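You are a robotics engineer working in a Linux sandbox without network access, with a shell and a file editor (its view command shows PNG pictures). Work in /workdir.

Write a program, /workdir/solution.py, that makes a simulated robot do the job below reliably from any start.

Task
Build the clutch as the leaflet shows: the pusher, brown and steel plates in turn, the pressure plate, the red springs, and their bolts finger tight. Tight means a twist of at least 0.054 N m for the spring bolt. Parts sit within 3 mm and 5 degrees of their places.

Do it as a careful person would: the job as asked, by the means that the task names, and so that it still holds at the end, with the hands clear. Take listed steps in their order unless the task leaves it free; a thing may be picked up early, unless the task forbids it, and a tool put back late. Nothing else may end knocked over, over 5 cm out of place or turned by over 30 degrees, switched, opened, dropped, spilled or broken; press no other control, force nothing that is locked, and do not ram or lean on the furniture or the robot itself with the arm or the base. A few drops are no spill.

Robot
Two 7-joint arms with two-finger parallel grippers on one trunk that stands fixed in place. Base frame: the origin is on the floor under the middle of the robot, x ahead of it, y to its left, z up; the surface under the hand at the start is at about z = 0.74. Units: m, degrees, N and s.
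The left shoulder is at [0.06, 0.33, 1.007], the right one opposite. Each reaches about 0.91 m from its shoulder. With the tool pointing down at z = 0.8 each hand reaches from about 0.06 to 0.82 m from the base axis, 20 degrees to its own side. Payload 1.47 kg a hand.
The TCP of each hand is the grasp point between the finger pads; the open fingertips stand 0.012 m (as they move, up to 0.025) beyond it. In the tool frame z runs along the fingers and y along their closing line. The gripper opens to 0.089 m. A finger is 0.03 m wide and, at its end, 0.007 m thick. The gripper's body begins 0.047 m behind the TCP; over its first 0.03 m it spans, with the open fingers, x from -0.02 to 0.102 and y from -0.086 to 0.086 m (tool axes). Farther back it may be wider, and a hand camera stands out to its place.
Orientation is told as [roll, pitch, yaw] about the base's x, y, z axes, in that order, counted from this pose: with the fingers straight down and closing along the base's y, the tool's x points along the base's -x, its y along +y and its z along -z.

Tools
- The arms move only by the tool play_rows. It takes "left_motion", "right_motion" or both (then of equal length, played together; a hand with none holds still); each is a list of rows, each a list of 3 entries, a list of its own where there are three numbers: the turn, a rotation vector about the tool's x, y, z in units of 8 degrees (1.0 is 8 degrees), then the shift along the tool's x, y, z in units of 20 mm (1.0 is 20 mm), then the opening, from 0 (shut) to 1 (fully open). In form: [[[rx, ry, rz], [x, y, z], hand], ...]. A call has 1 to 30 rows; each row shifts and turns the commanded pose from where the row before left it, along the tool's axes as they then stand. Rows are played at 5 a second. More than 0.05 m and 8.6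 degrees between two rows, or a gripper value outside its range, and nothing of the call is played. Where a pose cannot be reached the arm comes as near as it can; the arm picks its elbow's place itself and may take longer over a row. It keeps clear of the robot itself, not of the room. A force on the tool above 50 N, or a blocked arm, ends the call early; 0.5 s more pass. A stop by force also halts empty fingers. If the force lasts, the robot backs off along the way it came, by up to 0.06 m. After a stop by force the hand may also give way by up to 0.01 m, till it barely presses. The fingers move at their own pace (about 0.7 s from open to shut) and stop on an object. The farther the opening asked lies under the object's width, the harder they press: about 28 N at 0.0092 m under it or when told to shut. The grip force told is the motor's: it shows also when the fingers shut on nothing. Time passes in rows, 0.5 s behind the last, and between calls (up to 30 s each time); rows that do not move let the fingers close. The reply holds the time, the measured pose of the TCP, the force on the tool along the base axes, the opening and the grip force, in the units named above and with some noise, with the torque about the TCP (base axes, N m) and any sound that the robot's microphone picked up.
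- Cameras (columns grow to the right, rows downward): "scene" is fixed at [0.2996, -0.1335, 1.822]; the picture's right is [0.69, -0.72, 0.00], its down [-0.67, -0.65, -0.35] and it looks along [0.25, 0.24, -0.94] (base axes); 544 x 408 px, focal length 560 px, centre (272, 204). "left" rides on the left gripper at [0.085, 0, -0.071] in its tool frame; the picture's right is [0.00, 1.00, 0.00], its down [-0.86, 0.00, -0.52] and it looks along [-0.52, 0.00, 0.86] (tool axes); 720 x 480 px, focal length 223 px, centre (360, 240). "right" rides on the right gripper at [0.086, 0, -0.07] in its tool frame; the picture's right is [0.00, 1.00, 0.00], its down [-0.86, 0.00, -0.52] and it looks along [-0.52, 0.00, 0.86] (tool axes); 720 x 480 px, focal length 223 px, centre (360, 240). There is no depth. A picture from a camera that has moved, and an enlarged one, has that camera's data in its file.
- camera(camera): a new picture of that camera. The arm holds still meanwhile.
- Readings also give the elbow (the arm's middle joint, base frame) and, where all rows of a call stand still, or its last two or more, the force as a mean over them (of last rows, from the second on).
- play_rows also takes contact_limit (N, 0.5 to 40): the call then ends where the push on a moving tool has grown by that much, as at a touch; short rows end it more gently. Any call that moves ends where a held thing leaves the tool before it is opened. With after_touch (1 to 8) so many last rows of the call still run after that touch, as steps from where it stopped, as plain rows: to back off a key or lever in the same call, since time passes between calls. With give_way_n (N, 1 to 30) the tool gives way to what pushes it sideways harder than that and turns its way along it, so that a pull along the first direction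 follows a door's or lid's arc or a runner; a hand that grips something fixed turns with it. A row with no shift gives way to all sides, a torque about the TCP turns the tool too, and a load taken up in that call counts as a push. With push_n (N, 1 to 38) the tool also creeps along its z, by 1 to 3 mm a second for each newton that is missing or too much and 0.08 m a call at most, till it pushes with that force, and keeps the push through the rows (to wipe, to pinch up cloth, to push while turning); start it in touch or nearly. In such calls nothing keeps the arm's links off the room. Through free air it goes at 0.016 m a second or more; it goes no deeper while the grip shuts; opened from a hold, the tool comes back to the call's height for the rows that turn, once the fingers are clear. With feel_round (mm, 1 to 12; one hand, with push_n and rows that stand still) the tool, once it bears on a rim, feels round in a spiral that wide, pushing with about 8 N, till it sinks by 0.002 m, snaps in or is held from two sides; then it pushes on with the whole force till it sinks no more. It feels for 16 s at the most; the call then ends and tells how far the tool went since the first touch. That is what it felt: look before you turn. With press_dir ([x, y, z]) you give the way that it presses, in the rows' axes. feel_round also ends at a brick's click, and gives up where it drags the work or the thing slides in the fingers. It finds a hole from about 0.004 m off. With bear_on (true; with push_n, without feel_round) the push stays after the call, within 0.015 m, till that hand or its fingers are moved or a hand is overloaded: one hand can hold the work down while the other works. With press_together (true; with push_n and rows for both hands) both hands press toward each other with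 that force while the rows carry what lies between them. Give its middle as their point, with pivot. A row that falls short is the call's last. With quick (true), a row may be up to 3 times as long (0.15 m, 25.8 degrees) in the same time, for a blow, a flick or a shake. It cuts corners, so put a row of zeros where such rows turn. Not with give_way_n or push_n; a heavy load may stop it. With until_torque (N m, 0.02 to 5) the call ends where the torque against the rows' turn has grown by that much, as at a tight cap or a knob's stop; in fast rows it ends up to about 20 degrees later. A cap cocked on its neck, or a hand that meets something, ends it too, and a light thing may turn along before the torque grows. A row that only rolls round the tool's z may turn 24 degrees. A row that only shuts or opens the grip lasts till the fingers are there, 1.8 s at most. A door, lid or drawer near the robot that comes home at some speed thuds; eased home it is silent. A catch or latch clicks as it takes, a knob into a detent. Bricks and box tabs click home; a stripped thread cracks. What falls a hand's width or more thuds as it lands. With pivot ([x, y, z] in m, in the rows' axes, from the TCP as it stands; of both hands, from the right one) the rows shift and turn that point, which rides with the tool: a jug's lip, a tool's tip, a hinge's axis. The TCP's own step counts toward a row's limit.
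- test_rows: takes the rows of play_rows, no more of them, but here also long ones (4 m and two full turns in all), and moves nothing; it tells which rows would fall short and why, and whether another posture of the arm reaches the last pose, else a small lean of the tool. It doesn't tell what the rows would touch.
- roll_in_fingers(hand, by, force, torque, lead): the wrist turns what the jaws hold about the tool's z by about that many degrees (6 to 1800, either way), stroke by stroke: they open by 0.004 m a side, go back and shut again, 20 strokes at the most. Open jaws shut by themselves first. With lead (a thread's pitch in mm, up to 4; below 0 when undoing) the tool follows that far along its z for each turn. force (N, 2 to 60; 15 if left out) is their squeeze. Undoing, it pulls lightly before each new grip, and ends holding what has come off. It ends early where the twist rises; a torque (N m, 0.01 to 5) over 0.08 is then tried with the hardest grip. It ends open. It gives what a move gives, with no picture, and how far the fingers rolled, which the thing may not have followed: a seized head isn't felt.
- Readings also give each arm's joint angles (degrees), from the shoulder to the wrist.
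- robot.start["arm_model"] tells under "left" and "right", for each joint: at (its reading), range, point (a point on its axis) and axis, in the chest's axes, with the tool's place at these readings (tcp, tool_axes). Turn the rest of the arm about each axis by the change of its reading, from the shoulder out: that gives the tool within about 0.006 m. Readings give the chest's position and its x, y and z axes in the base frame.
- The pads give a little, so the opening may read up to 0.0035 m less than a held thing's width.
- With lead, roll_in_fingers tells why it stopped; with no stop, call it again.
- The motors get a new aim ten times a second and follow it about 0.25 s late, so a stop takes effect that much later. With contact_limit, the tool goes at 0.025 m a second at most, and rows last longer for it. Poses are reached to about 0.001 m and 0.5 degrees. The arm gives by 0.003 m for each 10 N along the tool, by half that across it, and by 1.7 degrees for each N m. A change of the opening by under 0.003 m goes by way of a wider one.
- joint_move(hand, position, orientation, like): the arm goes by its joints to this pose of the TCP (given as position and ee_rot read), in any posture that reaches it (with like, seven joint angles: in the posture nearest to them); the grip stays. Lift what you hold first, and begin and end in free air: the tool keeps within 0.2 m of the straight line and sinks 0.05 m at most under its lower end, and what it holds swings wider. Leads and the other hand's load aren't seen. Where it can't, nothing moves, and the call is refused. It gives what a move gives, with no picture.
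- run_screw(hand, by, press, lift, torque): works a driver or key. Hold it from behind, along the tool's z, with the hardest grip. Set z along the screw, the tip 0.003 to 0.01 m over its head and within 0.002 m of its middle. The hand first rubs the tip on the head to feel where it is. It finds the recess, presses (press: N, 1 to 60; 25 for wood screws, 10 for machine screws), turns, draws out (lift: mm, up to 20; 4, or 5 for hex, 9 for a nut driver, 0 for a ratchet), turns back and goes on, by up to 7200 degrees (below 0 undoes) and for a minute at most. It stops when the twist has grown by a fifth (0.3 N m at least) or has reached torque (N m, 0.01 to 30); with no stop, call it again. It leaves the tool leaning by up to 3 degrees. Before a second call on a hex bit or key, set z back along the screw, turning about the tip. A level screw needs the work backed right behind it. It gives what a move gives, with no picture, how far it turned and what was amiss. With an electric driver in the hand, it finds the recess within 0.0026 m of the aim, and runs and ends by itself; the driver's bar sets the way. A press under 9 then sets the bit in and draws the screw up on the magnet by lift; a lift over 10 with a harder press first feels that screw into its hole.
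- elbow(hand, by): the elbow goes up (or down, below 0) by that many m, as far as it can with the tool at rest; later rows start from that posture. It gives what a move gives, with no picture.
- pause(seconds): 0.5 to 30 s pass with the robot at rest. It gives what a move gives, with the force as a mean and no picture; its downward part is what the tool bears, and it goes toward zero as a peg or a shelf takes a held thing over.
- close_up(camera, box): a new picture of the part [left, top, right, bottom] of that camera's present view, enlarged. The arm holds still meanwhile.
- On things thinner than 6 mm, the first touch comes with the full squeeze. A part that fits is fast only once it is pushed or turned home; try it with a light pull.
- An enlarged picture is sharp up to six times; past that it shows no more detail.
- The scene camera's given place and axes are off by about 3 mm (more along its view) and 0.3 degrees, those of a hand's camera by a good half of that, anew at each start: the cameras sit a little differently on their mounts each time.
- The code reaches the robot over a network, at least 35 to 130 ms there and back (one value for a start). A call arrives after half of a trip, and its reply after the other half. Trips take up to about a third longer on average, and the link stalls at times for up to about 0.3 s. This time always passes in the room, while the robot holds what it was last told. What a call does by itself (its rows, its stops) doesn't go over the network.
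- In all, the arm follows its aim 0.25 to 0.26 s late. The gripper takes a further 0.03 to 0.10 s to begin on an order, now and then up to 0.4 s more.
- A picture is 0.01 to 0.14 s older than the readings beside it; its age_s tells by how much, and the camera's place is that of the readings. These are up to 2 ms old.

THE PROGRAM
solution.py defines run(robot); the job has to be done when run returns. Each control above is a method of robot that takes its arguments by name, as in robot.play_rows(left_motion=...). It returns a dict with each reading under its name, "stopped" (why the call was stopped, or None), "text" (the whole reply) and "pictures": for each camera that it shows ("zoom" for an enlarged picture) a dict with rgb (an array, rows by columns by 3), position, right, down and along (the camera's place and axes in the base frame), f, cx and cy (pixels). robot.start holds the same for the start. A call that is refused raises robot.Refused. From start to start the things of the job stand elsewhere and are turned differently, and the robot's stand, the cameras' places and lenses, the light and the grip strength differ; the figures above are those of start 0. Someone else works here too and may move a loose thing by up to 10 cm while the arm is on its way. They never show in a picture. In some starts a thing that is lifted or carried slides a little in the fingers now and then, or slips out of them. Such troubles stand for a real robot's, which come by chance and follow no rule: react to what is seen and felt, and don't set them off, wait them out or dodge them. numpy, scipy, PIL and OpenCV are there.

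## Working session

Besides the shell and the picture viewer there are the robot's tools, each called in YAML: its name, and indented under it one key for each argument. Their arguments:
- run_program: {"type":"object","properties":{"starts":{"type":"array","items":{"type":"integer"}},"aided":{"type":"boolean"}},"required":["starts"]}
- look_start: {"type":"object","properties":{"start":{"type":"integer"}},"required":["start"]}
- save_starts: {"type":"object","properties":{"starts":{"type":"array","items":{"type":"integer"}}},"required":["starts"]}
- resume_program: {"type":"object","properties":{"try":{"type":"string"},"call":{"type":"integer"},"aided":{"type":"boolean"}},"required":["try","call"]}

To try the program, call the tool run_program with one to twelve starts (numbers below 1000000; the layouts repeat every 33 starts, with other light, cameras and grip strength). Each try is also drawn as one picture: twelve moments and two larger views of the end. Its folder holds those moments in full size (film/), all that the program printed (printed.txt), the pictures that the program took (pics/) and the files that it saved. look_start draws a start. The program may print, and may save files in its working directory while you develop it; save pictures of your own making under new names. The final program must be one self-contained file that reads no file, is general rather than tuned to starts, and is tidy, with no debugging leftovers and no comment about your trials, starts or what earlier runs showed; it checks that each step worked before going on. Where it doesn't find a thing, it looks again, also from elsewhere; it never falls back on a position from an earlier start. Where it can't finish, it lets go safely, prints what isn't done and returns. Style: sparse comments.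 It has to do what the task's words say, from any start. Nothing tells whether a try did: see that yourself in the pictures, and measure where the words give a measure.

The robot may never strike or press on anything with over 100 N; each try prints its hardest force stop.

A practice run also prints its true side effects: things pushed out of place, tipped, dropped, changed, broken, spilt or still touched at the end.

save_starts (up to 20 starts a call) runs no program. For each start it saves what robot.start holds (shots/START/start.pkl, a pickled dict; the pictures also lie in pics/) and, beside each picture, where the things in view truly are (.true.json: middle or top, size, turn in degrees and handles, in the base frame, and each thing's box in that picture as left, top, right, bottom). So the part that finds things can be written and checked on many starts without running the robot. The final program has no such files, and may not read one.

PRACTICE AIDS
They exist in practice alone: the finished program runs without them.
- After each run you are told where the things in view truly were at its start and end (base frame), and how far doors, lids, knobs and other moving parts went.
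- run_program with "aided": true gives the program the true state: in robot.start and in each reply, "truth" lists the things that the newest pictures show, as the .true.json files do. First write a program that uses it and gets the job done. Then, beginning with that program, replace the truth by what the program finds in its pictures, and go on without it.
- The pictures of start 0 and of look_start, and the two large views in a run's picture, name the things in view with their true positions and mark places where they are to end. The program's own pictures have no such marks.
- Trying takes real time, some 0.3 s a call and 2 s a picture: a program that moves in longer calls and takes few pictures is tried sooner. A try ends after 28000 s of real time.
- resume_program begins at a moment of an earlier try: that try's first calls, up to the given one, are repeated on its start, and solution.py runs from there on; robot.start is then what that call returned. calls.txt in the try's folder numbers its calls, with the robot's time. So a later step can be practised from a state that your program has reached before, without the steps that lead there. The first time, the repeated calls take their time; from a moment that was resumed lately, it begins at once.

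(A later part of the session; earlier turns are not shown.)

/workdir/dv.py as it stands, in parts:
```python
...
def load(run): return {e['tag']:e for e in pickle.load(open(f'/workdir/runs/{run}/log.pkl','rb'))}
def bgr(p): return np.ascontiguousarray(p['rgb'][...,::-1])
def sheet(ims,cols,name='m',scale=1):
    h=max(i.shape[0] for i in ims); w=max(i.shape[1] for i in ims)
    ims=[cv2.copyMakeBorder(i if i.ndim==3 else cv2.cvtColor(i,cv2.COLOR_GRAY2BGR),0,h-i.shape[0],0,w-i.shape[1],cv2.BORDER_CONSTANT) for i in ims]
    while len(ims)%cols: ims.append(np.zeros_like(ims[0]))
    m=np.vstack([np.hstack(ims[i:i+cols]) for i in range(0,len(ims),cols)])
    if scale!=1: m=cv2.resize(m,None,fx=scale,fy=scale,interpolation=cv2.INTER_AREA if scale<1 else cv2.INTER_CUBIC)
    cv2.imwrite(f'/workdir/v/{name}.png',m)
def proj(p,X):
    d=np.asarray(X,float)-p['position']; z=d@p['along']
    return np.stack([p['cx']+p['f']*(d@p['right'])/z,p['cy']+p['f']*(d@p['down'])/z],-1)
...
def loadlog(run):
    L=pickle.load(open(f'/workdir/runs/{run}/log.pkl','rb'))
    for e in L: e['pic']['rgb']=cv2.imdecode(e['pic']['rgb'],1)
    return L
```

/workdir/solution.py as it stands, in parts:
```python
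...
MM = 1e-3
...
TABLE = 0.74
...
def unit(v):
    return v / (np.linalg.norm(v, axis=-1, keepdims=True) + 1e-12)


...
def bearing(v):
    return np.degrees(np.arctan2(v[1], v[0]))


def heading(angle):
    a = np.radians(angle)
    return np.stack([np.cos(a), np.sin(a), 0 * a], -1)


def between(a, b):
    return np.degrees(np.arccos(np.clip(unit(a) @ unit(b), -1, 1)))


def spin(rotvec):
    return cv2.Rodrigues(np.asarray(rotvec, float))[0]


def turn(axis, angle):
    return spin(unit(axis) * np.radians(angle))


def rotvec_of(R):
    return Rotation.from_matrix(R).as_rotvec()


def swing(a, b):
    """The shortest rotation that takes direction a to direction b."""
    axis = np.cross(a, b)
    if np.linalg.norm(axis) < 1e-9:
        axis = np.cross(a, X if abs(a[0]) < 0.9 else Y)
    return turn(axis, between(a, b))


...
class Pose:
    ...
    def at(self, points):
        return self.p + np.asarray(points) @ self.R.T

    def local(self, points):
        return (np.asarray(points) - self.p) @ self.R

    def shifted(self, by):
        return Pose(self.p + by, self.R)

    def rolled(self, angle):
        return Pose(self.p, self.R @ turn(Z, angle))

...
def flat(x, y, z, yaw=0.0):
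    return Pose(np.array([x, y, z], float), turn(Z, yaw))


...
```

View /workdir/v/s.png

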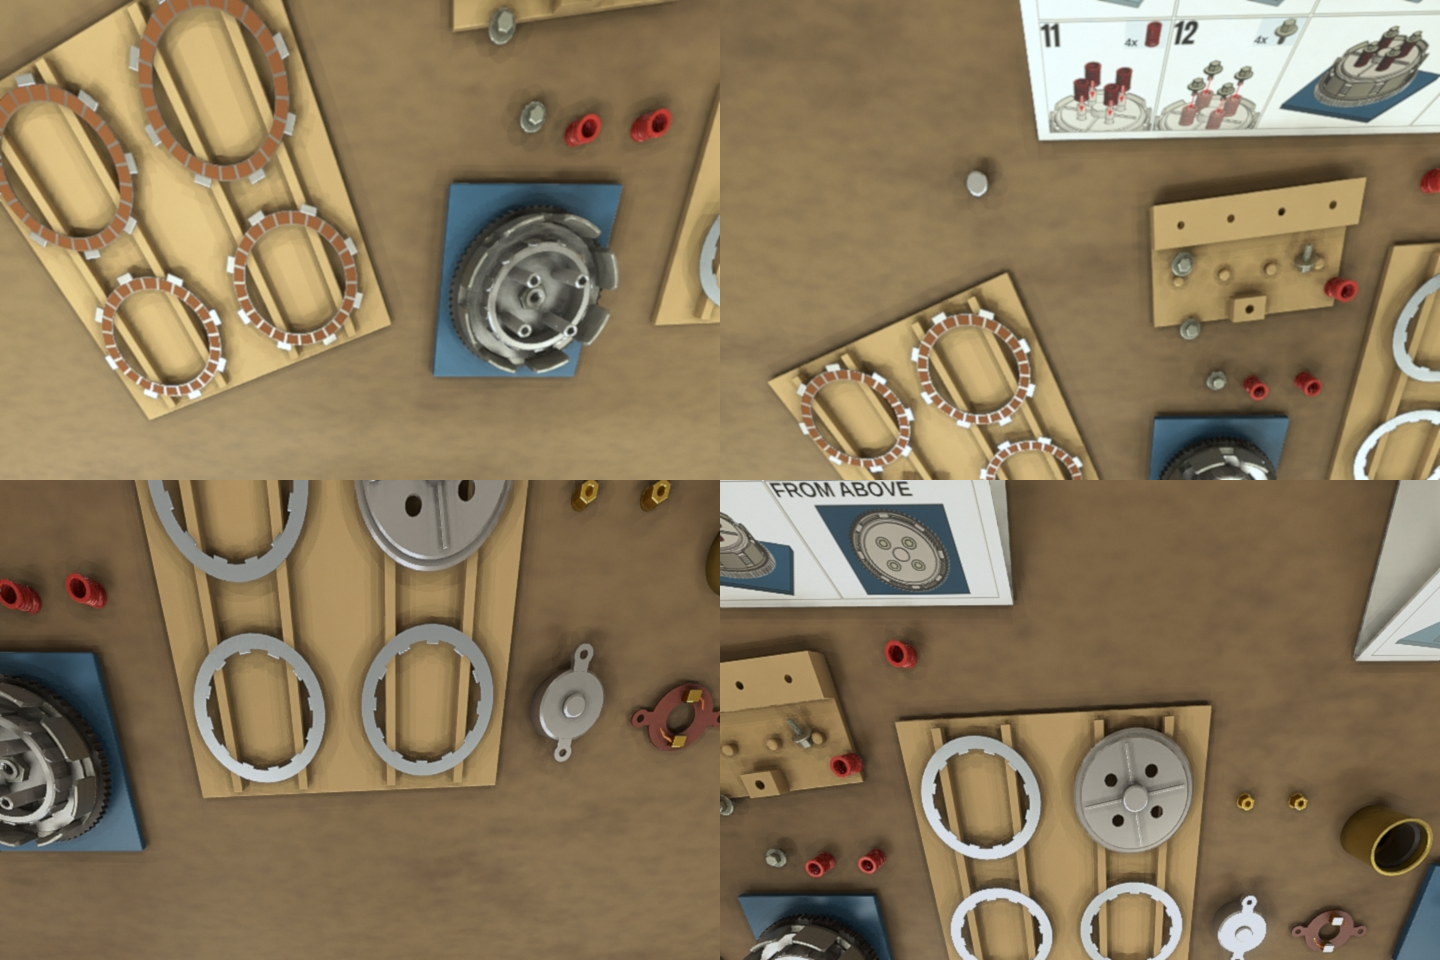

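View /workdir/v/b.png

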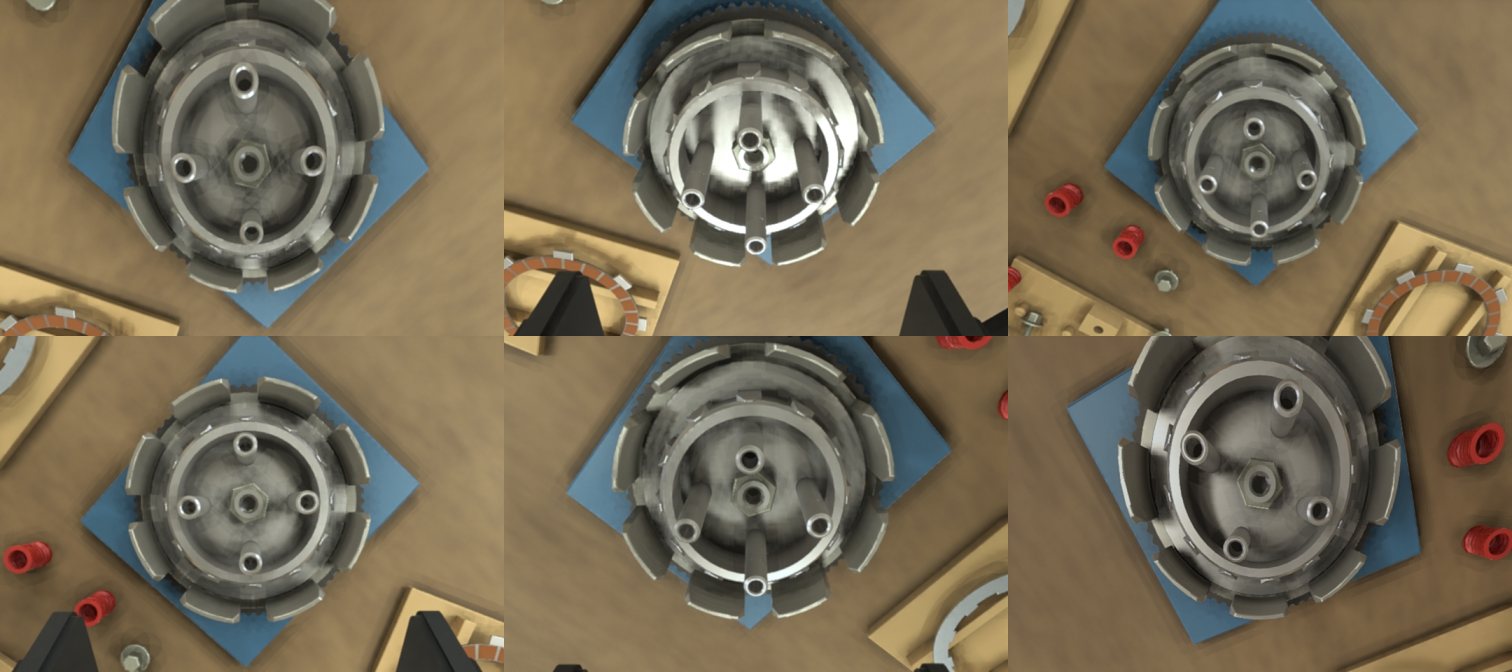

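```bash
cd /workdir; cat > t1.py <<'E'
from dv import *
ims=[]
for r in ('010_start0','010_start31','010_start21','010_start14'):
    L=loadlog(r)
    S=[e for e in L if e['tag'] in('spring bolt','clutch pusher','clutch spring')]
    for i in range(0,len(S),3):
        t=S[i]['thing']
        if t['name']=='clutch spring' and t.get('tilt_deg',t.get('tilt',0))<5 and len(ims)>3: continue
        for e in S[i:i+3]:
            u,v=proj(e['pic'],t['centre']).astype(int); im=cv2.copyMakeBorder(bgr(e['pic']),120,120,120,120,cv2.BORDER_CONSTANT)
            ims.append(im[v+10:v+230,u+10:u+230])
print(len(ims),t); print({k:v for k,v in e['pic'].items() if k!='rgb'})
sheet(ims[:45],9,'p',0.9)
E
python3 t1.py
```

```text
45 {'name': 'clutch pusher', 'centre': [0.761, 0.353, 0.751], 'size': [0.017, 0.017, 0.021], 'yaw': 121.0, 'tilt': 0, 'foot_top_z': [0.74, 0.761]}
{'position': array([0.726 , 0.3516, 0.9623]), 'right': array([ 0.0318, -0.9995, -0.0015]), 'down': array([-0.8562, -0.028 ,  0.5159]), 'along': array([-0.5158, -0.0151, -0.8566]), 'f': 1338.8, 'cx': 370.8, 'cy': 1371.0, 'age_s': 0.026}
```

View /workdir/v/p.png

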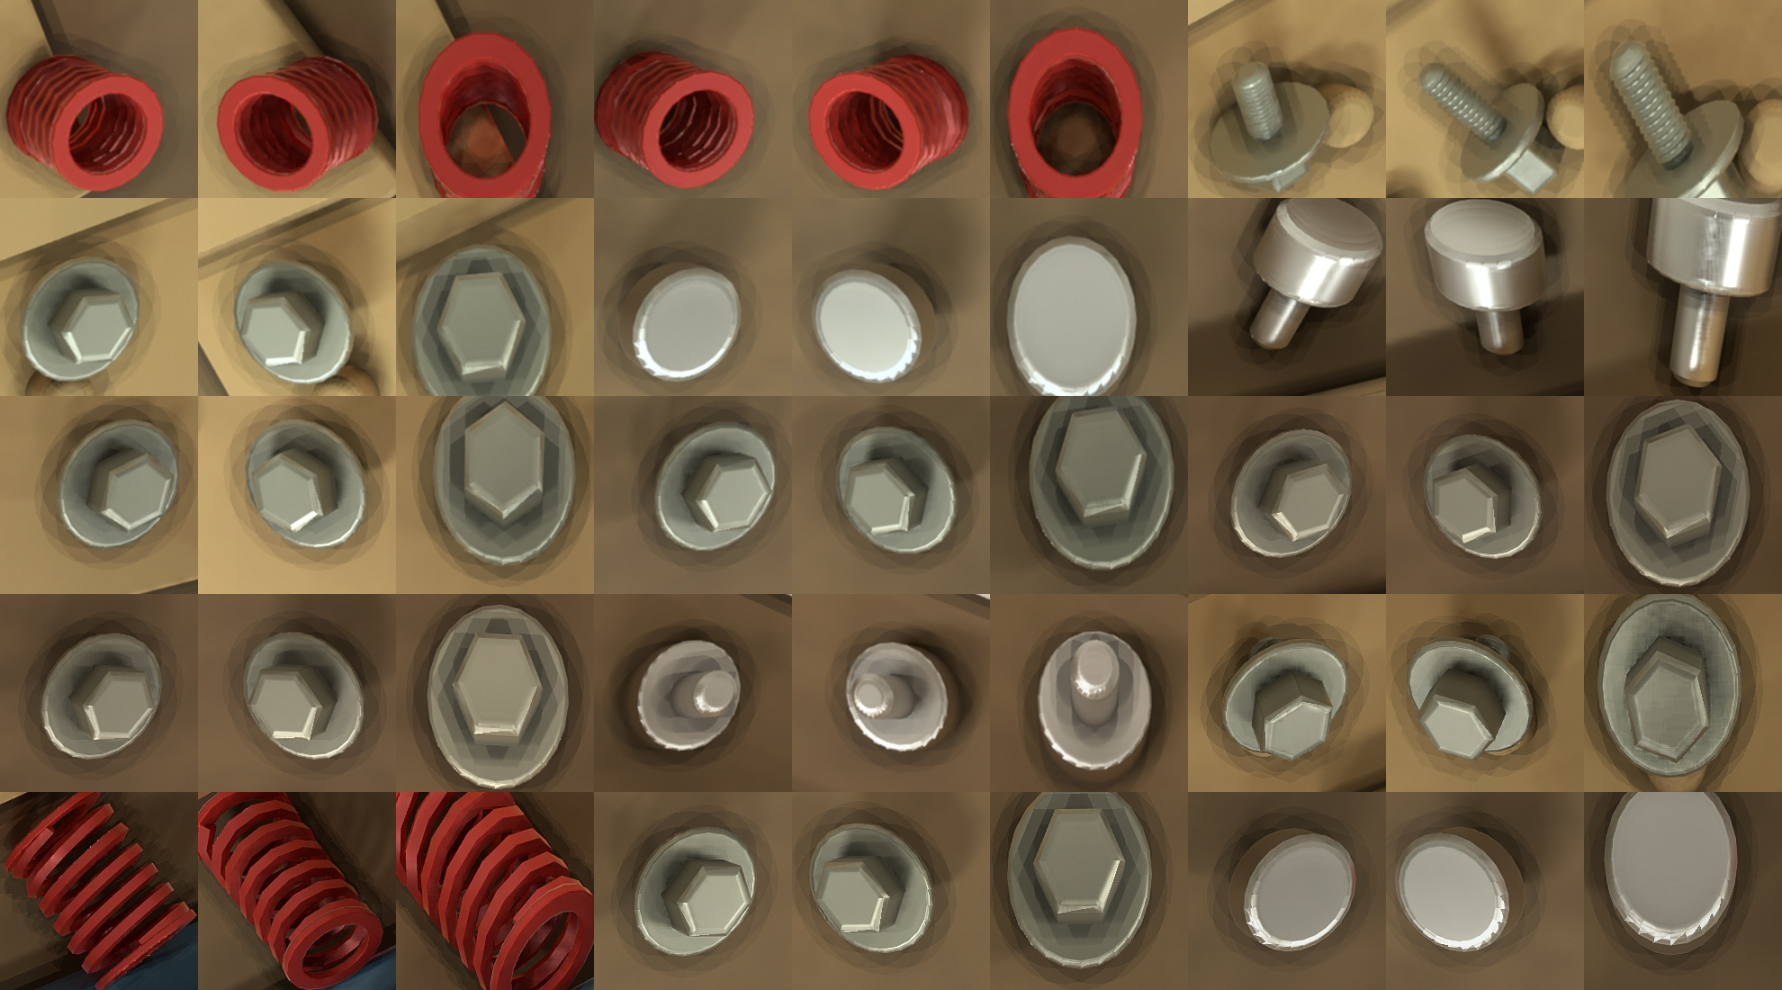

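```bash
cd /workdir; cat > src/b_shapes.py <<'E'

# ---------------------------------------------------------------- shapes
# An edge point is [place, tangent, side from which it shows]; drawings are in mm.

def circle(radius, z, count=32, centre=(0, 0), wall=0, face=0):
    out = heading((np.arange(count) + 0.5) * 360 / count)
    return np.stack([radius * out + [*centre, z], np.cross(Z, out), wall * out + face * Z], 1)


def line(a, b, count=3, side=(0, 0, 0)):
    a, b = np.array(a, float), np.array(b, float)
    return np.array([[a + (b - a) * (i + 0.5) / count, unit(b - a), side] for i in range(count)])


def around(count, *edges, first=0):
    one = np.concatenate(edges)
    return np.concatenate([one @ turn(Z, first + i * 360 / count).T for i in range(count)])


def sector(edges, start, end):
    return edges[(bearing(edges[:, 0].T) - start) % 360 < end - start]


class Shape:
    """Sharp edges, round sides (r, z0, z1) and the cylinders (x, y, r, z0, z1) that hide them."""

    def __init__(self, edges, rounds=(), solids=(), period=None):
        self.edges = np.concatenate(edges) * np.array([MM, 1, 1])[:, None]
        self.rounds = np.array(rounds, float).reshape(-1, 3) * MM
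        self.solids = np.array([(0, 0, *r) for r in rounds] + list(solids), float).reshape(-1, 5) * MM
        self.period = period
        self.middle = Z * (self.edges[:, 0, 2].min() + self.edges[:, 0, 2].max()) / 2
        self.radius = np.linalg.norm(self.edges[:, 0] - self.middle, axis=1).max()

    def outline(self, eye):
        """Edge points and tangents that show from a place given in the shape's frame."""
        facing = np.einsum("ij,ij->i", self.edges[:, 2], eye - self.edges[:, 0]) >= 0
        points, tangents = [self.edges[facing, 0]], [self.edges[facing, 1]]
        off = np.hypot(eye[0], eye[1])
        for r, z0, z1 in self.rounds[self.rounds[:, 0] < off]:
            sides = r * heading(bearing(eye) + np.array([-1, 1]) * np.degrees(np.arccos(r / off)))
            count = int((z1 - z0) * off / np.linalg.norm(eye) / (1.4 * MM))
            heights = z0 + (z1 - z0) * (np.arange(count) + 0.5) / max(count, 1)
            points.append((sides[:, None] + heights[:, None] * Z).reshape(-1, 3))
            tangents.append(np.tile(Z, (2 * count, 1)))
        points, tangents = np.concatenate(points), np.concatenate(tangents)
        shown = ~self.hides(points, eye)
        return points[shown], tangents[shown]

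    def hides(self, points, eye, skin=0.15 * MM):
        x, y, r, z0, z1 = self.solids.T[:, :, None]
        px, py, pz = points[:, 0] - x, points[:, 1] - y, points[:, 2]
        dx, dy, dz = (eye - points).T + 1e-9
        a, b = dx * dx + dy * dy, px * dx + py * dy
        root = np.sqrt(np.maximum(b * b - a * (px * px + py * py - (r - skin) ** 2), 0))
        low, high = (z0 + skin - pz) / dz, (z1 - skin - pz) / dz
        enter = np.maximum((-b - root) / a, np.minimum(low, high)).clip(0)
        return (enter < np.minimum((-b + root) / a, np.maximum(low, high))).any(0)


POST_RADIUS, POST_TOP, HUB_TOP, WALL_TOP, SHAFT_TOP = 25.46, 96, 65, 69, 56
POSTS = [tuple(POST_RADIUS * heading(45 + 90 * k)[:2]) for k in range(4)]
POST_SOLIDS = [(*p, 5, 42, POST_TOP) for p in POSTS]
POST_EDGES = [circle(3, POST_TOP - 1.1, 14, p) for p in POSTS]

BASKET = Shape(POST_EDGES + [circle(36, HUB_TOP, 48), circle(40, HUB_TOP, 48), circle(7.5, SHAFT_TOP, 16)],
               solids=POST_SOLIDS, period=90)
HUB = Shape([circle(36, HUB_TOP, 48), circle(40, HUB_TOP, 48)])

BROWN = Shape([circle(44.5, 3, 64),
               around(8, sector(circle(54.5, 3, 80), 9, 36), line((60.1, -5, 3), (60.1, 5, 3)),
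                      line((55, 6.35, 3), (59.5, 6.35, 3), 2), line((55, -6.35, 3), (59.5, -6.35, 3), 2))],
              period=45)
STEEL = Shape([circle(54.4, 2, 72),
               around(12, sector(circle(44.6, 2, 96), 8, 22), line((42.1, -3.5, 2), (42.1, 3.5, 2)),
                      line((42.4, 4.5, 2), (44.2, 4.5, 2), 1), line((42.4, -4.5, 2), (44.2, -4.5, 2), 1))],
              period=30)
COVER = Shape([circle(54.5, 3, 56), circle(11, 22.5, 20)] + [circle(5.6, 10.5, 14, p) for p in POSTS],
              solids=[(0, 0, 11, 10, 22.5)], period=90)
RING = Shape([circle(44.5, 2.5, 64), circle(54.5, 2.5, 72)])

BOLT_BODY = [circle(2.5, 0.2, 12), circle(9.5, 14, 36), circle(9.5, 15.6, 36)]
BOLT_ROUNDS = [(2.9, 0.5, 14), (9.5, 14, 15.6)]
BOLT = Shape(BOLT_BODY + [circle(5.2, 23.2, 20)], BOLT_ROUNDS + [(5.3, 15.6, 23.2)])
HEX_BOLT = Shape(BOLT_BODY + [around(6, line((5, -2.7, 22.9), (5, 2.7, 22.9)),
                                     line((5, -2.7, 15.6), (5, 2.7, 15.6), side=X),
                                     line((5, 2.89, 16), (5, 2.89, 22.5), 4))],
                 BOLT_ROUNDS, [(0, 0, 5, 15.6, 22.9)], period=60)
PUSHER = Shape([circle(3.1, 0.2, 14), circle(8.5, 12, 36), circle(8.5, 20, 36), circle(7.5, 21, 32)],
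               [(3.5, 0.6, 12), (8.5, 12, 20)])
SPRING = Shape([circle(8.5, 0, 36), circle(8.5, 26, 36), circle(5.75, 0, 24, face=-1), circle(5.75, 26, 24, face=1)],
               [(8.5, 0, 26)])


def fingertip(opening):
    """How far the fingertips stand beyond the TCP."""
    return (np.sqrt(55 ** 2 - (opening / MM / 2 - 9) ** 2) - 29.7) * MM


def finger_boxes(opening):
    """Lower and upper corners, in the tool frame, of the boxes that make up both fingers."""
    boxes = np.array([[[-15, 0, -40], [15, 7, 0]], [[-8, 0, -40], [8, 13.3, -8]], [[-15, 0, -60], [15, 19, -40]]]) * MM
    boxes = boxes + [0, opening / 2, fingertip(opening)]
    return np.concatenate([boxes, np.sort(boxes * [1, -1, 1], 1)])
E
cat > src/c_vision.py <<'E'

# ---------------------------------------------------------------- pictures

def eye_of(picture):
    u, _, vt = np.linalg.svd(np.stack([picture[k] for k in ("right", "down", "along")], 1))
    return Pose(np.array(picture["position"], float), u @ vt)


def sample(image, pixels, border=cv2.BORDER_REPLICATE):
    return cv2.remap(image, pixels.astype(np.float32), None, cv2.INTER_LINEAR, borderMode=border)


def disc(radius):
    return cv2.getStructuringElement(cv2.MORPH_ELLIPSE, (2 * int(radius) + 1,) * 2)


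def redness(image):
    return np.clip((image[..., 0] - image[..., 1]) / (image[..., 0] + image[..., 1] + 20) * 6 - 1.2, 0, 1)


class View:
    """A picture from a hand's camera, with the fingers that may stand in it."""

    def __init__(self, picture, mount, tool, opening):
        self.image = cv2.GaussianBlur(np.asarray(picture["rgb"], np.float32), (0, 0), 1.0)
        self.f, self.centre = picture["f"], np.array([picture["cx"], picture["cy"]]) - 0.5
        self.nominal, self.tool, self.opening = eye_of(picture), tool, opening
        self.eye = self.nominal @ mount

    def project(self, points):
        q = self.eye.local(points)
        return self.centre + self.f * q[..., :2] / np.maximum(q[..., 2:], 1e-3)

    def covers(self, points, margin=3):
        uv = self.project(points)
        return ((uv > margin) & (uv < np.array(self.image.shape[1::-1]) - margin - 1)).all(-1)

    def outline(self, shape, pose):
        points, tangents = shape.outline(pose.local(self.eye.p))
        points, tangents = pose.at(points), tangents @ pose.R.T
        start = self.tool.local(points)
        way = self.tool.local(self.eye.p) - start + 1e-9
        boxes = finger_boxes(self.opening) + np.array([-1, 1])[:, None] * 0.8 * MM
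        t = (boxes[:, :, None] - start) / way
        shown = self.covers(points) & ~(t.min(1).max(-1).clip(0) < t.max(1).min(-1)).any(0)
        return points[shown], tangents[shown]

    def patch(self, plane, half, step):
        """The picture as it falls on a plane's x and y, and where it is valid."""
        ticks = np.arange(-round(half / step), round(half / step) + 1) * step
        points = plane.at(np.stack([*np.meshgrid(ticks, ticks), np.zeros((len(ticks),) * 2)], -1))
        shrink = step * self.f / np.linalg.norm(plane.p - self.eye.p)
        image = cv2.GaussianBlur(self.image, (0, 0), 0.4 * shrink) if shrink > 2 else self.image
        return sample(image, self.project(points)), self.covers(points)

    def cast(self, points, plane):
        """Where points appear on a plane, in its x and y."""
        eye, q = plane.local(self.eye.p), plane.local(points)
        return (eye + (q - eye) * eye[2] / (eye[2] - q[..., 2:]))[..., :2]

    def find_edges(self, points, tangents, reach):
        """For each point the pixel of the best edge across it, the normal, and its strength from 0 to 1."""
        uv = self.project(points)
        along = unit(self.project(points + 1e-4 * tangents) - uv)
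        normal = along[:, ::-1] * [-1, 1]
        reach = max(1.5, reach * self.f / self.eye.local(points.mean(0))[2])
        steps = np.arange(-np.ceil(reach) - 1, np.ceil(reach) + 1.1, 0.5)
        path = uv[:, None] + normal[:, None] * steps[:, None]
        rows = [sample(self.image, path + k * along[:, None]) for k in (-1.5, 0, 1.5)]
        profile = sum(rows) / 3
        across = np.linalg.norm(profile[:, 2:] - profile[:, :-2], axis=2)
        lengthwise = np.linalg.norm(rows[2] - rows[0], axis=2)[:, 1:-1] / 3
        steps = steps[1:-1]
        peak = np.zeros_like(across, bool)
        peak[:, 1:-1] = (across[:, 1:-1] >= across[:, :-2]) & (across[:, 1:-1] >= across[:, 2:])
        merit = peak * np.sqrt(np.maximum(across - lengthwise, 0))
        best = (merit * np.exp(-0.7 * (steps / reach) ** 2)).argmax(1).clip(1, len(steps) - 2)
        index = np.arange(len(points))
        a, b, c = (across[index, best + k] for k in (-1, 0, 1))
        shift = steps[best] + 0.25 * np.clip((a - c) / (a - 2 * b + c - 1e-9), -1, 1)
        return uv + normal * shift[:, None], normal, np.clip(merit[index, best] ** 2 / 7, 0, 1)


def nudged(pose, step, about):
    R = spin(step[3:])
    return Pose(about + step[:3] + R @ (pose.p - about), R @ pose.R)


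def fit(views, shape, pose, reaches=(2, 1, 0.6, 0.4), spread=(5, 5, 5, 20, 20, 20), mount=None):
    """Pulls a shape onto the edges in the views.

    reaches are mm; spread tells how far the pose may be off, in mm and degrees along its own axes.
    With a mount, the camera's seat is fitted too and returned beside the pose.
    """
    units = np.array([MM] * 3 + [np.radians(1)] * 3)
    frame = np.kron(np.eye(2), pose.R.T) / (np.array(spread) * units)[:, None]
    prior = np.zeros((12, 12))
    prior[:6, :6] = frame.T @ frame
    prior[6:, 6:] = np.diag((np.array([1.7] * 3 + [0.17] * 3) * units) ** -2.0)
    size = 6 if mount is None else 12
    moved = np.zeros(12)
    if mount is not None:
        moved[6:] = [*mount.p, *rotvec_of(mount.R)]
    for reach in np.repeat(reaches, 2) * MM:
        about = pose.at(shape.middle)
        rows, misses, weights = [], [], []
        for view in views:
            points, tangents = view.outline(shape, pose)
            if len(points) < 5:
                continue
            found, normal, strength = view.find_edges(points, tangents, reach)
            q = view.eye.local(points)
            depth = q[:, 2:]
            push = np.hstack([normal, -(normal * q[:, :2]).sum(1, keepdims=True) / depth])
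            world = push @ view.eye.R.T
            rows.append(np.hstack([world, np.cross(points - about, world), -push, -np.cross(q, push)]))
            misses.append(((found - view.project(points)) * normal).sum(1) * depth[:, 0] / view.f)
            weights.append(strength)
        if not rows:
            break
        rows, misses, weights = np.vstack(rows)[:, :size], np.concatenate(misses), np.concatenate(weights)
        step = np.zeros(size)
        for scale in np.array([0.7, 0.5, 0.35, 0.35]) * reach:
            w = weights / (1 + ((misses - rows @ step) / scale) ** 2) / (0.5 * MM) ** 2
            step = np.linalg.solve((rows.T * w) @ rows + prior[:size, :size],
                                   rows.T @ (w * misses) - (prior @ moved)[:size])
        moved[:size] += step
        pose = nudged(pose, step[:6], about)
        if mount is not None:
            mount = mount @ Pose(step[6:9], spin(step[9:]))
            for view in views:
                view.eye = view.nominal @ mount
    return pose if mount is None else (pose, mount)


def support(views, shape, pose, within=0.35 * MM):
    """The share of a shape's edge points that lie on edges in the views."""
    votes = []
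    for view in views:
        points, tangents = view.outline(shape, pose)
        if len(points) >= 5:
            found, _, strength = view.find_edges(points, tangents, within)
            pixels = max(0.8, within * view.f / view.eye.local(pose.p)[2])
            votes.append(strength * np.exp(-(np.linalg.norm(found - view.project(points), axis=1) / pixels) ** 2))
    return float(np.concatenate(votes).mean()) if votes else 0.0


def best_roll(views, shape, pose, within=0.6 * MM):
    count = int(np.radians(shape.period) * shape.radius / (1.2 * within)) + 1
    poses = [pose.rolled(a) for a in np.linspace(-0.5, 0.5, count, endpoint=False) * shape.period]
    return max(poses, key=lambda p: support(views, shape, p, within))


def edge_field(image):
    """Edge directions as doubled angles, weak and strong edges counting nearly alike."""
    image = np.atleast_3d(image).astype(np.float32)
    gx, gy = (np.atleast_3d(cv2.Sobel(image, cv2.CV_32F, *d)) / 8 for d in ((1, 0), (0, 1)))
    field = np.dstack([(gx * gx - gy * gy).sum(2), 2 * (gx * gy).sum(2)])
    power = np.linalg.norm(field, axis=2, keepdims=True) + 1e-6
    return cv2.GaussianBlur(field / power / (1 + 9 / np.sqrt(power)), (0, 0), 0.8)


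def match(field, view, shape, pose, plane, step):
    """How well a shape's outline meets the field for each shift along the plane."""
    points, tangents = shape.outline(pose.local(view.eye.p))
    points = pose.at(points)
    spots = view.cast(points, plane)
    along = unit(view.cast(points + 1e-4 * tangents @ pose.R.T, plane) - spots)
    cells = np.round(spots / step).astype(int)
    half = np.abs(cells).max()
    kernel = np.zeros((2 * half + 1, 2 * half + 1, 2), np.float32)
    np.add.at(kernel, (cells[:, 1] + half, cells[:, 0] + half),
              np.stack([along[:, 1] ** 2 - along[:, 0] ** 2, -2 * along[:, 0] * along[:, 1]], 1))
    field = cv2.copyMakeBorder(field, *[half] * 4, cv2.BORDER_CONSTANT)
    return cv2.matchTemplate(field, kernel, cv2.TM_CCORR) / len(points)


def directions(count):
    k = np.arange(count) + 0.5
    z = 1 - 2 * k / count
    return heading(k * 137.508) * np.sqrt(1 - z * z)[:, None] + z[:, None] * Z


def search(views, shape, axes, centre, span, keep=4, step=0.7 * MM):
    """Rough poses of a small round part whose middle is within span of centre, best first."""
    ticks = [np.arange(-s, s + 1e-9, 1.1 * MM) for s in span]
    places = centre + np.stack(np.meshgrid(*ticks), -1).reshape(-1, 3)
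    poses = [Pose(centre - R @ shape.middle, R) for R in (swing(Z, a) for a in axes)]
    looks = []
    for view in views:
        plane = Pose(centre, swing(Z, unit(view.eye.p - centre)))
        spots = view.cast(places, plane)
        half = np.abs(spots).max() + shape.radius + 2 * step
        image, valid = view.patch(plane, half, step)
        if shape is SPRING:
            image = 150 * cv2.morphologyEx(redness(image), cv2.MORPH_CLOSE, disc(3))
        cells = np.round(spots / step).astype(int) + len(image) // 2
        looks.append((view, plane, edge_field(image) * valid[..., None], cells[:, 1] * len(image) + cells[:, 0]))
    found = []
    for pose in poses:
        scores = sum(match(field, view, shape, pose, plane, step).ravel()[cells] for view, plane, field, cells in looks)
        found.append((scores.max(), pose.shifted(places[scores.argmax()] - centre)))
    best = []
    for _, pose in sorted(found, key=lambda f: -f[0]):
        if len(best) < keep and all(between(pose.axis, other.axis) > 22 for other in best):
            best.append(pose)
    return best
E
cat > build.sh <<'E'
#!/bin/bash
# usage: build.sh [extra]  -> solution.py ; lib.py is the same without the extra
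cd /workdir; cat src/*.py > lib.py; cat lib.py "$@" > solution.py; python3 -m py_compile solution.py
E
chmod +x build.sh; cat src/*.py > lib.py
cat > dev.py <<'E'
from lib import *
from dv import loadlog, sheet
import time
IDENT=Pose(np.zeros(3),np.eye(3))
def mk(e,mount=IDENT): return View(e['pic'],mount,Pose(*e['pose']),e.get('opening',.089))
def draw(v,items,crop=None,scale=1):
    im=np.ascontiguousarray(v.image[...,::-1].astype(np.uint8))
    if scale!=1: im=cv2.resize(im,None,fx=scale,fy=scale,interpolation=cv2.INTER_CUBIC)
    for sh,P in items:
        for u in (v.project(v.outline(sh,P)[0])+.5)*scale-.5: cv2.circle(im,(int(u[0]*16),int(u[1]*16)),18,(0,255,0),-1,cv2.LINE_AA,4)
    if crop:
        u=(v.project(items[0][1].at(items[0][0].middle))*scale).astype(int).clip(0,np.array(im.shape[1::-1])); im=cv2.copyMakeBorder(im,*[crop]*4,cv2.BORDER_CONSTANT)[u[1]:u[1]+2*crop,u[0]:u[0]+2*crop]
    return im
def ps(P): return f"{(P.p*1e3).round(1)} yaw {P.yaw:.1f} tilt {P.tilt:.1f}"
E
cat > t2.py <<'E'
from dev import *
import pickle
M={}
for r in ('010_start0','010_start31','010_start21','010_start14'):
    L=loadlog(r)
    for h in ('left','right'):
        E=[e for e in L if e['tag']=='basket' and e['hand']==h]
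        t=[t for e in E for t in e['truth'] if t['name']=='clutch basket'][0]
        V=[mk(e) for e in E]; t0=time.time()
        P=flat(*t['centre'][:2],TABLE,t['yaw'])
        P,m=fit(V,BASKET,P,(3,2,1.2,.7,.5),(5,5,3,.01,.01,5),IDENT)
        print(r,h,t['centre'],t['yaw'],ps(P),(m.p*1e3).round(2),np.degrees(rotvec_of(m.R)).round(2),round(support(V,BASKET,P),2),round(time.time()-t0,2))
        M[r,h]=(m.p,m.R)
pickle.dump(M,open('mounts.pkl','wb'))
sheet([draw(v,[(BASKET,P)]) for v in V[:4]],2,'b')
E
python3 t2.py
```

```text
010_start0 left [0.465, 0.119, 0.788] 180.0 [464.2 119.3 740.5] yaw 180.0 tilt 0.0 [ 1.61 -0.46 -3.6 ] [ 0.07 -0.11  0.16] 0.62 0.15
010_start0 right [0.465, 0.119, 0.788] 180.0 [464.4 119.  738.4] yaw 180.0 tilt 0.0 [0.54 1.57 4.54] [ 0.01 -0.06 -0.02] 0.54 0.15
010_start31 left [0.528, 0.06, 0.788] -90.0 [528.5  59.1 741.9] yaw -90.0 tilt 0.0 [-1.44  1.24 -0.7 ] [-0.07 -0.09  0.13] 0.63 0.16
010_start31 right [0.528, 0.06, 0.788] -90.0 [528.5  59.9 739.6] yaw -90.0 tilt 0.0 [-0.12 -1.25 -2.84] [-0.03 -0.13 -0.21] 0.7 0.15
010_start21 left [0.52, -0.068, 0.788] 0.0 [520.  -68.7 740. ] yaw -0.0 tilt 0.0 [ 0.39  0.1  -1.43] [-0.05  0.02  0.28] 0.65 0.09
010_start21 right [0.52, -0.068, 0.788] 0.0 [520.4 -68.2 739.4] yaw -0.0 tilt 0.0 [-0.37 -1.43  1.88] [-0.    0.11  0.26] 0.75 0.11
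010_start14 left [0.528, 0.06, 0.788] -90.0 [527.7  61.4 740.2] yaw -90.0 tilt 0.0 [-0.38  0.21  2.09] [0.01 0.15 0.07] 0.69 0.12
010_start14 right [0.528, 0.06, 0.788] -90.0 [527.2  60.8 734.3] yaw -90.0 tilt 0.0 [ 0.73 -1.31  6.64] [-0.09  0.06  0.08] 0.69 0.11
```

```bash
cd /workdir; sed -i 's/(5,5,3,.01,.01,5)/(5,5,.02,.01,.01,5)/' t2.py; sed -i 's/np.array(\[1.7\] \* 3 + \[0.17\] \* 3)/np.array([1.7, 1.7, 3.5, 0.2, 0.2, 0.2])/; s/(3,2,1.2/(4,3,2,1.2/' src/c_vision.py t2.py; cat src/*.py > lib.py; python3 t2.py
```

```text
010_start0 left [0.465, 0.119, 0.788] 180.0 [464.2 119.3 740. ] yaw -180.0 tilt 0.0 [ 1.71 -0.58 -3.25] [ 0.09 -0.14  0.18] 0.61 0.12
010_start0 right [0.465, 0.119, 0.788] 180.0 [464.4 118.9 740. ] yaw 180.0 tilt 0.0 [1.04 2.39 3.07] [-0.02 -0.15 -0.16] 0.6 0.11
010_start31 left [0.528, 0.06, 0.788] -90.0 [528.2  58.6 740. ] yaw -90.0 tilt 0.0 [0.19 0.29 0.93] [ 0.01 -0.44 -0.  ] 0.5 0.12
010_start31 right [0.528, 0.06, 0.788] -90.0 [528.6  59.9 740. ] yaw -90.0 tilt 0.0 [ 0.04 -1.36 -3.25] [-0.11 -0.17 -0.19] 0.7 0.11
010_start21 left [0.52, -0.068, 0.788] 0.0 [520.  -68.7 740. ] yaw 0.0 tilt 0.0 [ 0.31  0.08 -1.47] [-0.05  0.04  0.31] 0.66 0.11
010_start21 right [0.52, -0.068, 0.788] 0.0 [520.5 -68.2 740. ] yaw 0.0 tilt 0.0 [-0.4  -1.29  1.43] [-0.03  0.12  0.29] 0.73 0.12
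010_start14 left [0.528, 0.06, 0.788] -90.0 [527.7  61.4 740. ] yaw -90.0 tilt 0.0 [-0.47  0.26  2.26] [0.04 0.18 0.06] 0.69 0.11
010_start14 right [0.528, 0.06, 0.788] -90.0 [527.3  60.6 740. ] yaw -90.0 tilt 0.0 [1.29 1.29 1.79] [-0.18 -0.03 -0.04] 0.76 0.11
```

View /workdir/v/b.png

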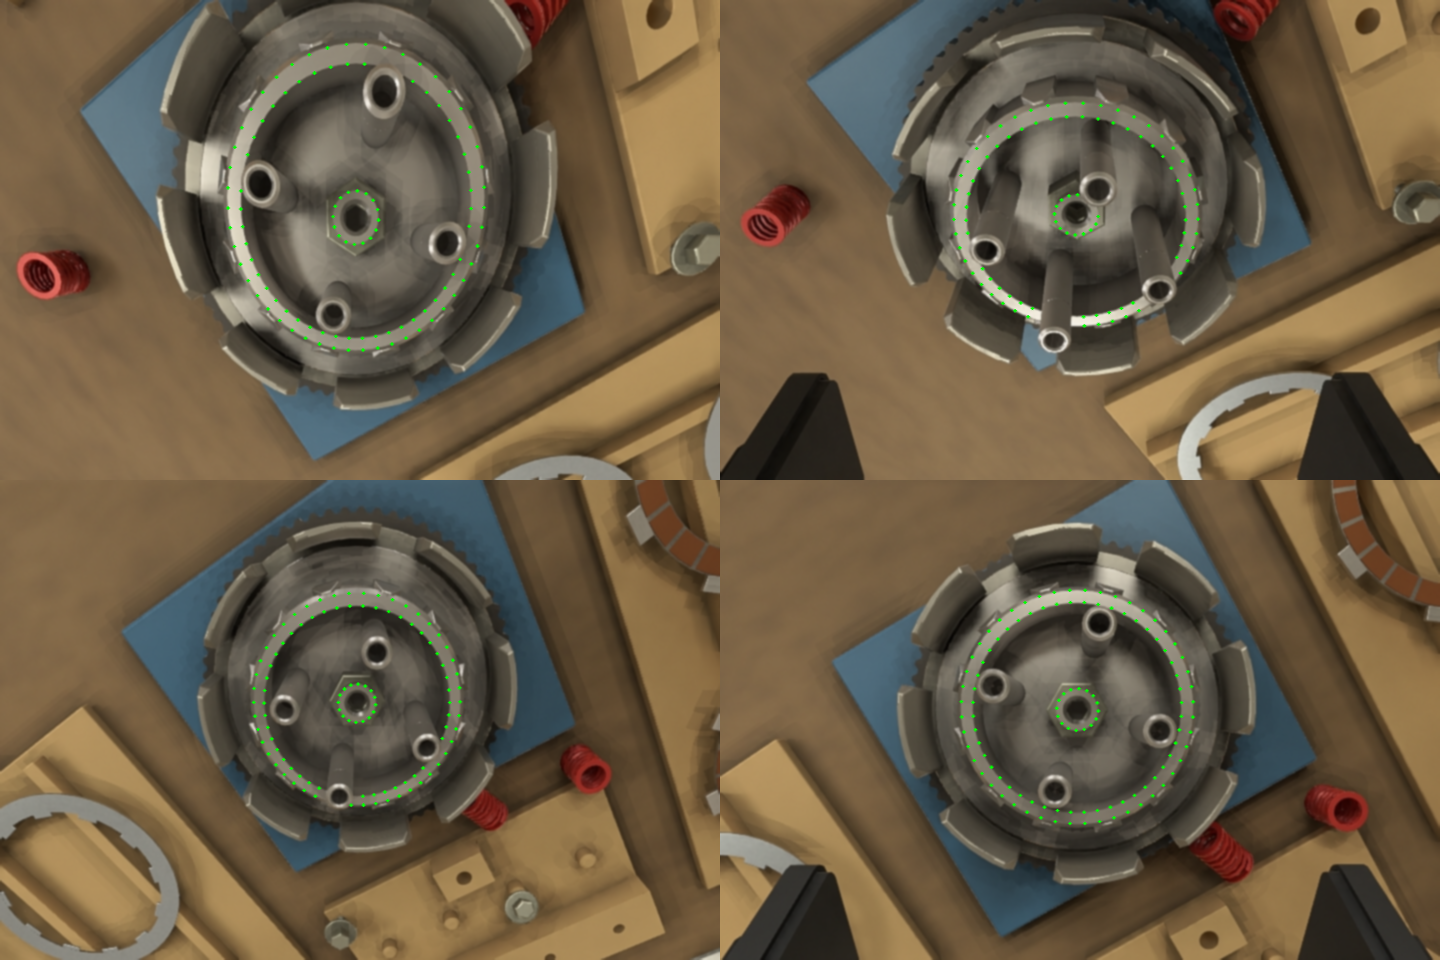

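```bash
cd /workdir; sed -i 's/POST_SOLIDS = \[(\*p, 5, 42, POST_TOP) for/POST_SOLIDS = [(*p, 5, 42, POST_TOP - 1.1) for/' src/b_shapes.py; sed -i 's/POST_TOP - 1.1, 14, p/POST_TOP - 1.1, 20, p/' src/b_shapes.py; cat src/*.py > lib.py; python3 t2.py
cat > t3.py <<'E'
from dev import *
import pickle
M=pickle.load(open('mounts.pkl','rb'))
SH={'spring bolt':BOLT,'clutch pusher':PUSHER,'clutch spring':SPRING}
ims=[]; rng=np.random.default_rng(0); out=[]
for r in ('010_start0','010_start31','010_start21','010_start14'):
    L=loadlog(r); S=[e for e in L if e['tag'] in SH]
    for i in range(0,len(S),3):
        t=S[i]['thing']; V=[mk(e,Pose(*M[r,e['hand']])) for e in S[i:i+3]]
        c=np.array(t['centre'])+rng.uniform(-1,1,3)*.006; t0=time.time(); res=[]
        for sh in ([SPRING] if 'clutch spring'==t['name'] else [BOLT,PUSHER]):
            D=directions(300); D=D[D[:,2]>0] if sh is SPRING else D
            for P in search(V,sh,D,c,np.array([.012,.012,.012])):
                P=fit(V,sh,P,(1.2,.8,.5,.3)); res.append((support(V,sh,P),sh,P))
        res.sort(key=lambda q:-q[0]); s,sh,P=res[0]
        nm=[k for k in SH if SH[k] is sh][0]
        oth=[round(q[0],2) for q in res if q[1] is not sh or between(q[2].axis,P.axis)>15][:1]
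        if sh is BOLT: sh=HEX_BOLT; P=fit(V,sh,best_roll(V,sh,P),(.8,.5,.3))
        print(r[4:],t['name'][7:],nm==t['name'],t['tilt'],'->',round(P.tilt,1),((P.at(sh.middle)-t['centre'])*1e3).round(1),'z0',round(P.p[2]*1e3,1),round(s,2),oth,round(support(V,sh,P),2),round(time.time()-t0,1))
        out.append((r,i,nm,P.p,P.R))
        if nm!='clutch spring' or t['tilt']>5 or not ims: ims+=[draw(v,[(sh,P)],110) for v in V]
pickle.dump(out,open('small.pkl','wb'))
sheet(ims[:45],9,'p',.9)
E
python3 t3.py
```

```text
010_start0 left [0.465, 0.119, 0.788] 180.0 [464.  119.3 740. ] yaw 179.8 tilt 0.0 [ 1.37 -0.24 -2.94] [ 0.18 -0.05  0.21] 0.61 0.24
010_start0 right [0.465, 0.119, 0.788] 180.0 [464.3 118.9 740. ] yaw 180.0 tilt 0.0 [0.97 2.63 3.25] [ 0.06 -0.15 -0.14] 0.58 0.24
010_start31 left [0.528, 0.06, 0.788] -90.0 [528.   58.6 740. ] yaw -90.2 tilt 0.0 [-0.18  0.51  1.02] [ 0.07 -0.41  0.18] 0.48 0.24
010_start31 right [0.528, 0.06, 0.788] -90.0 [528.5  59.9 740. ] yaw -89.9 tilt 0.0 [-0.22 -0.97 -3.22] [-0.02 -0.13 -0.13] 0.61 0.24
010_start21 left [0.52, -0.068, 0.788] 0.0 [519.9 -68.7 740. ] yaw -0.6 tilt 0.0 [ 0.48  0.49 -1.29] [ 0.05 -0.01  0.34] 0.63 0.23
010_start21 right [0.52, -0.068, 0.788] 0.0 [520.4 -68.2 740. ] yaw -0.5 tilt 0.0 [ 0.05 -1.24  1.42] [-0.02  0.01  0.22] 0.62 0.16
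010_start14 left [0.528, 0.06, 0.788] -90.0 [527.6  61.3 740. ] yaw -89.9 tilt 0.0 [-0.49  0.42  2.74] [ 0.11  0.21 -0.05] 0.64 0.19
010_start14 right [0.528, 0.06, 0.788] -90.0 [527.2  60.7 740. ] yaw -90.1 tilt 0.0 [1.03 1.67 1.77] [-0.09  0.02 -0.02] 0.67 0.17
start0 spring True 0 -> 0.5 [-1.3  0.2 -1. ] z0 747.0 0.72 [0.46] 0.72 1.8
start0 spring True 0 -> 0.3 [-0.7  0.6 -1.6] z0 738.4 0.73 [0.42] 0.73 1.9
start0 bolt True 119 -> 118.9 [-0.8  0.7 -1.6] z0 762.0 0.57 [0.38] 0.58 6.8
start0 spring True 0 -> 0.5 [-1.1  0.9 -1.2] z0 738.8 0.82 [0.42] 0.82 1.8
start0 bolt True 0 -> 0.5 [-1.3  0.6 -2.3] z0 746.2 0.63 [0.59] 0.62 5.8
start0 pusher True 0 -> 0.1 [-1.2  0.7 -1.4] z0 739.0 0.66 [0.51] 0.66 5.5
start0 spring True 0 -> 0.5 [-0.4 -0.2 -1. ] z0 739.0 0.78 [0.45] 0.78 1.7
start31 spring True 0 -> 2.6 [ 0.8 -2.2 -1.1] z0 746.9 0.75 [0.46] 0.75 1.7
start31 spring True 0 -> 0.4 [ 0.6 -1.  -1.1] z0 746.9 0.71 [0.45] 0.71 1.8
start31 pusher True 66 -> 65.1 [ 1.1 -0.4 -1. ] z0 741.6 0.62 [0.34] 0.62 8.5
start31 bolt True 0 -> 4.5 [ 0.9 -0.3 -1.8] z0 746.7 0.59 [0.54] 0.54 8.9
start31 bolt True 0 -> 4.2 [ 0.2 -1.2 -0.5] z0 740.0 0.57 [0.56] 0.55 8.6
start31 spring True 0 -> 0.1 [ 0.5 -1.2 -0.2] z0 739.8 0.67 [0.4] 0.67 2.6
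start31 spring True 0 -> 0.3 [ 0.   0.2 -1.4] z0 738.6 0.71 [0.47] 0.71 2.3
start21 spring True 0 -> 2.9 [ 0.1 -1.3 -1. ] z0 739.0 0.65 [0.38] 0.65 2.6
start21 spring True 0 -> 2.0 [-0.4 -1.6 -0.7] z0 739.3 0.62 [0.39] 0.62 1.9
start21 bolt True 0 -> 1.3 [ 0.2 -0.8 -2.2] z0 738.3 0.61 [0.58] 0.65 5.6
start21 bolt True 0 -> 4.6 [ 0.1 -1.7 -2.9] z0 737.5 0.64 [0.61] 0.59 5.8
start21 pusher True 180 -> 178.1 [ 0.4 -0.6 -2.3] z0 758.3 0.58 [0.49] 0.58 5.5
start21 spring True 0 -> 0.7 [ 1.4 -0.2 -0.4] z0 739.6 0.62 [0.43] 0.62 1.7
start21 spring True 0 -> 0.6 [ 1.1 -1.  -0.7] z0 747.3 0.72 [0.48] 0.72 1.6
start14 bolt True 23 -> 27.2 [ 0.8  1.4 -1.7] z0 748.0 0.56 [0.55] 0.55 6.7
start14 spring True 64 -> 60.7 [-0.1  1.1 -1.5] z0 745.2 0.52 [0.45] 0.52 1.6
start14 spring True 0 -> 0.4 [-0.4  1.8 -0.8] z0 739.2 0.83 [0.52] 0.83 1.6
start14 spring True 0 -> 0.5 [-0.1  1.6 -1.1] z0 738.9 0.81 [0.46] 0.81 1.8
start14 bolt True 0 -> 0.9 [-0.1  1.5 -1.2] z0 739.3 0.68 [0.61] 0.66 6.2
start14 spring True 0 -> 0.4 [ 0.2  1.3 -0.6] z0 739.4 0.8 [0.47] 0.8 1.8
start14 pusher True 0 -> 0.7 [-0.4  1.3 -2.2] z0 738.2 0.73 [0.44] 0.73 6.8
```

```bash
cd /workdir; cat > t4.py <<'E'
from dev import *
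import pickle
M=pickle.load(open('mounts.pkl','rb'))
r='010_start31'; L=loadlog(r); h='left'
E=[e for e in L if e['tag']=='basket' and e['hand']==h]
V=[mk(e,Pose(*M[r,h])) for e in E]
P=fit(V,BASKET,flat(.528,.0586,TABLE,-90),(1,.5),(5,5,.02,.01,.01,5))
ims=[]
for v,e in zip(V,E):
    print(ps(fit([v],BASKET,P,(1.5,1,.6,.4),(5,5,5,.01,.01,5))),round(support([v],BASKET,P),2),e['pic']['age_s'])
    u=(v.project(P.at([0,0,.075]))*2).astype(int)
    im=cv2.copyMakeBorder(draw(v,[(BASKET,P)],scale=2),*[330]*4,cv2.BORDER_CONSTANT); ims.append(im[u[1]:u[1]+660,u[0]+30:u[0]+630])
sheet(ims,3,'b')
E
python3 t4.py
```

```text
[528.2  58.6 740.3] yaw -90.2 tilt 0.0 0.64 0.093
[528.6  58.6 740.2] yaw -90.0 tilt 0.0 0.37 0.103
[528.2  59.  739.5] yaw -90.0 tilt 0.0 0.56 0.102
[527.4  58.6 739.6] yaw -90.0 tilt 0.0 0.28 0.094
[527.7  58.4 739.7] yaw -90.1 tilt 0.0 0.53 0.09
```

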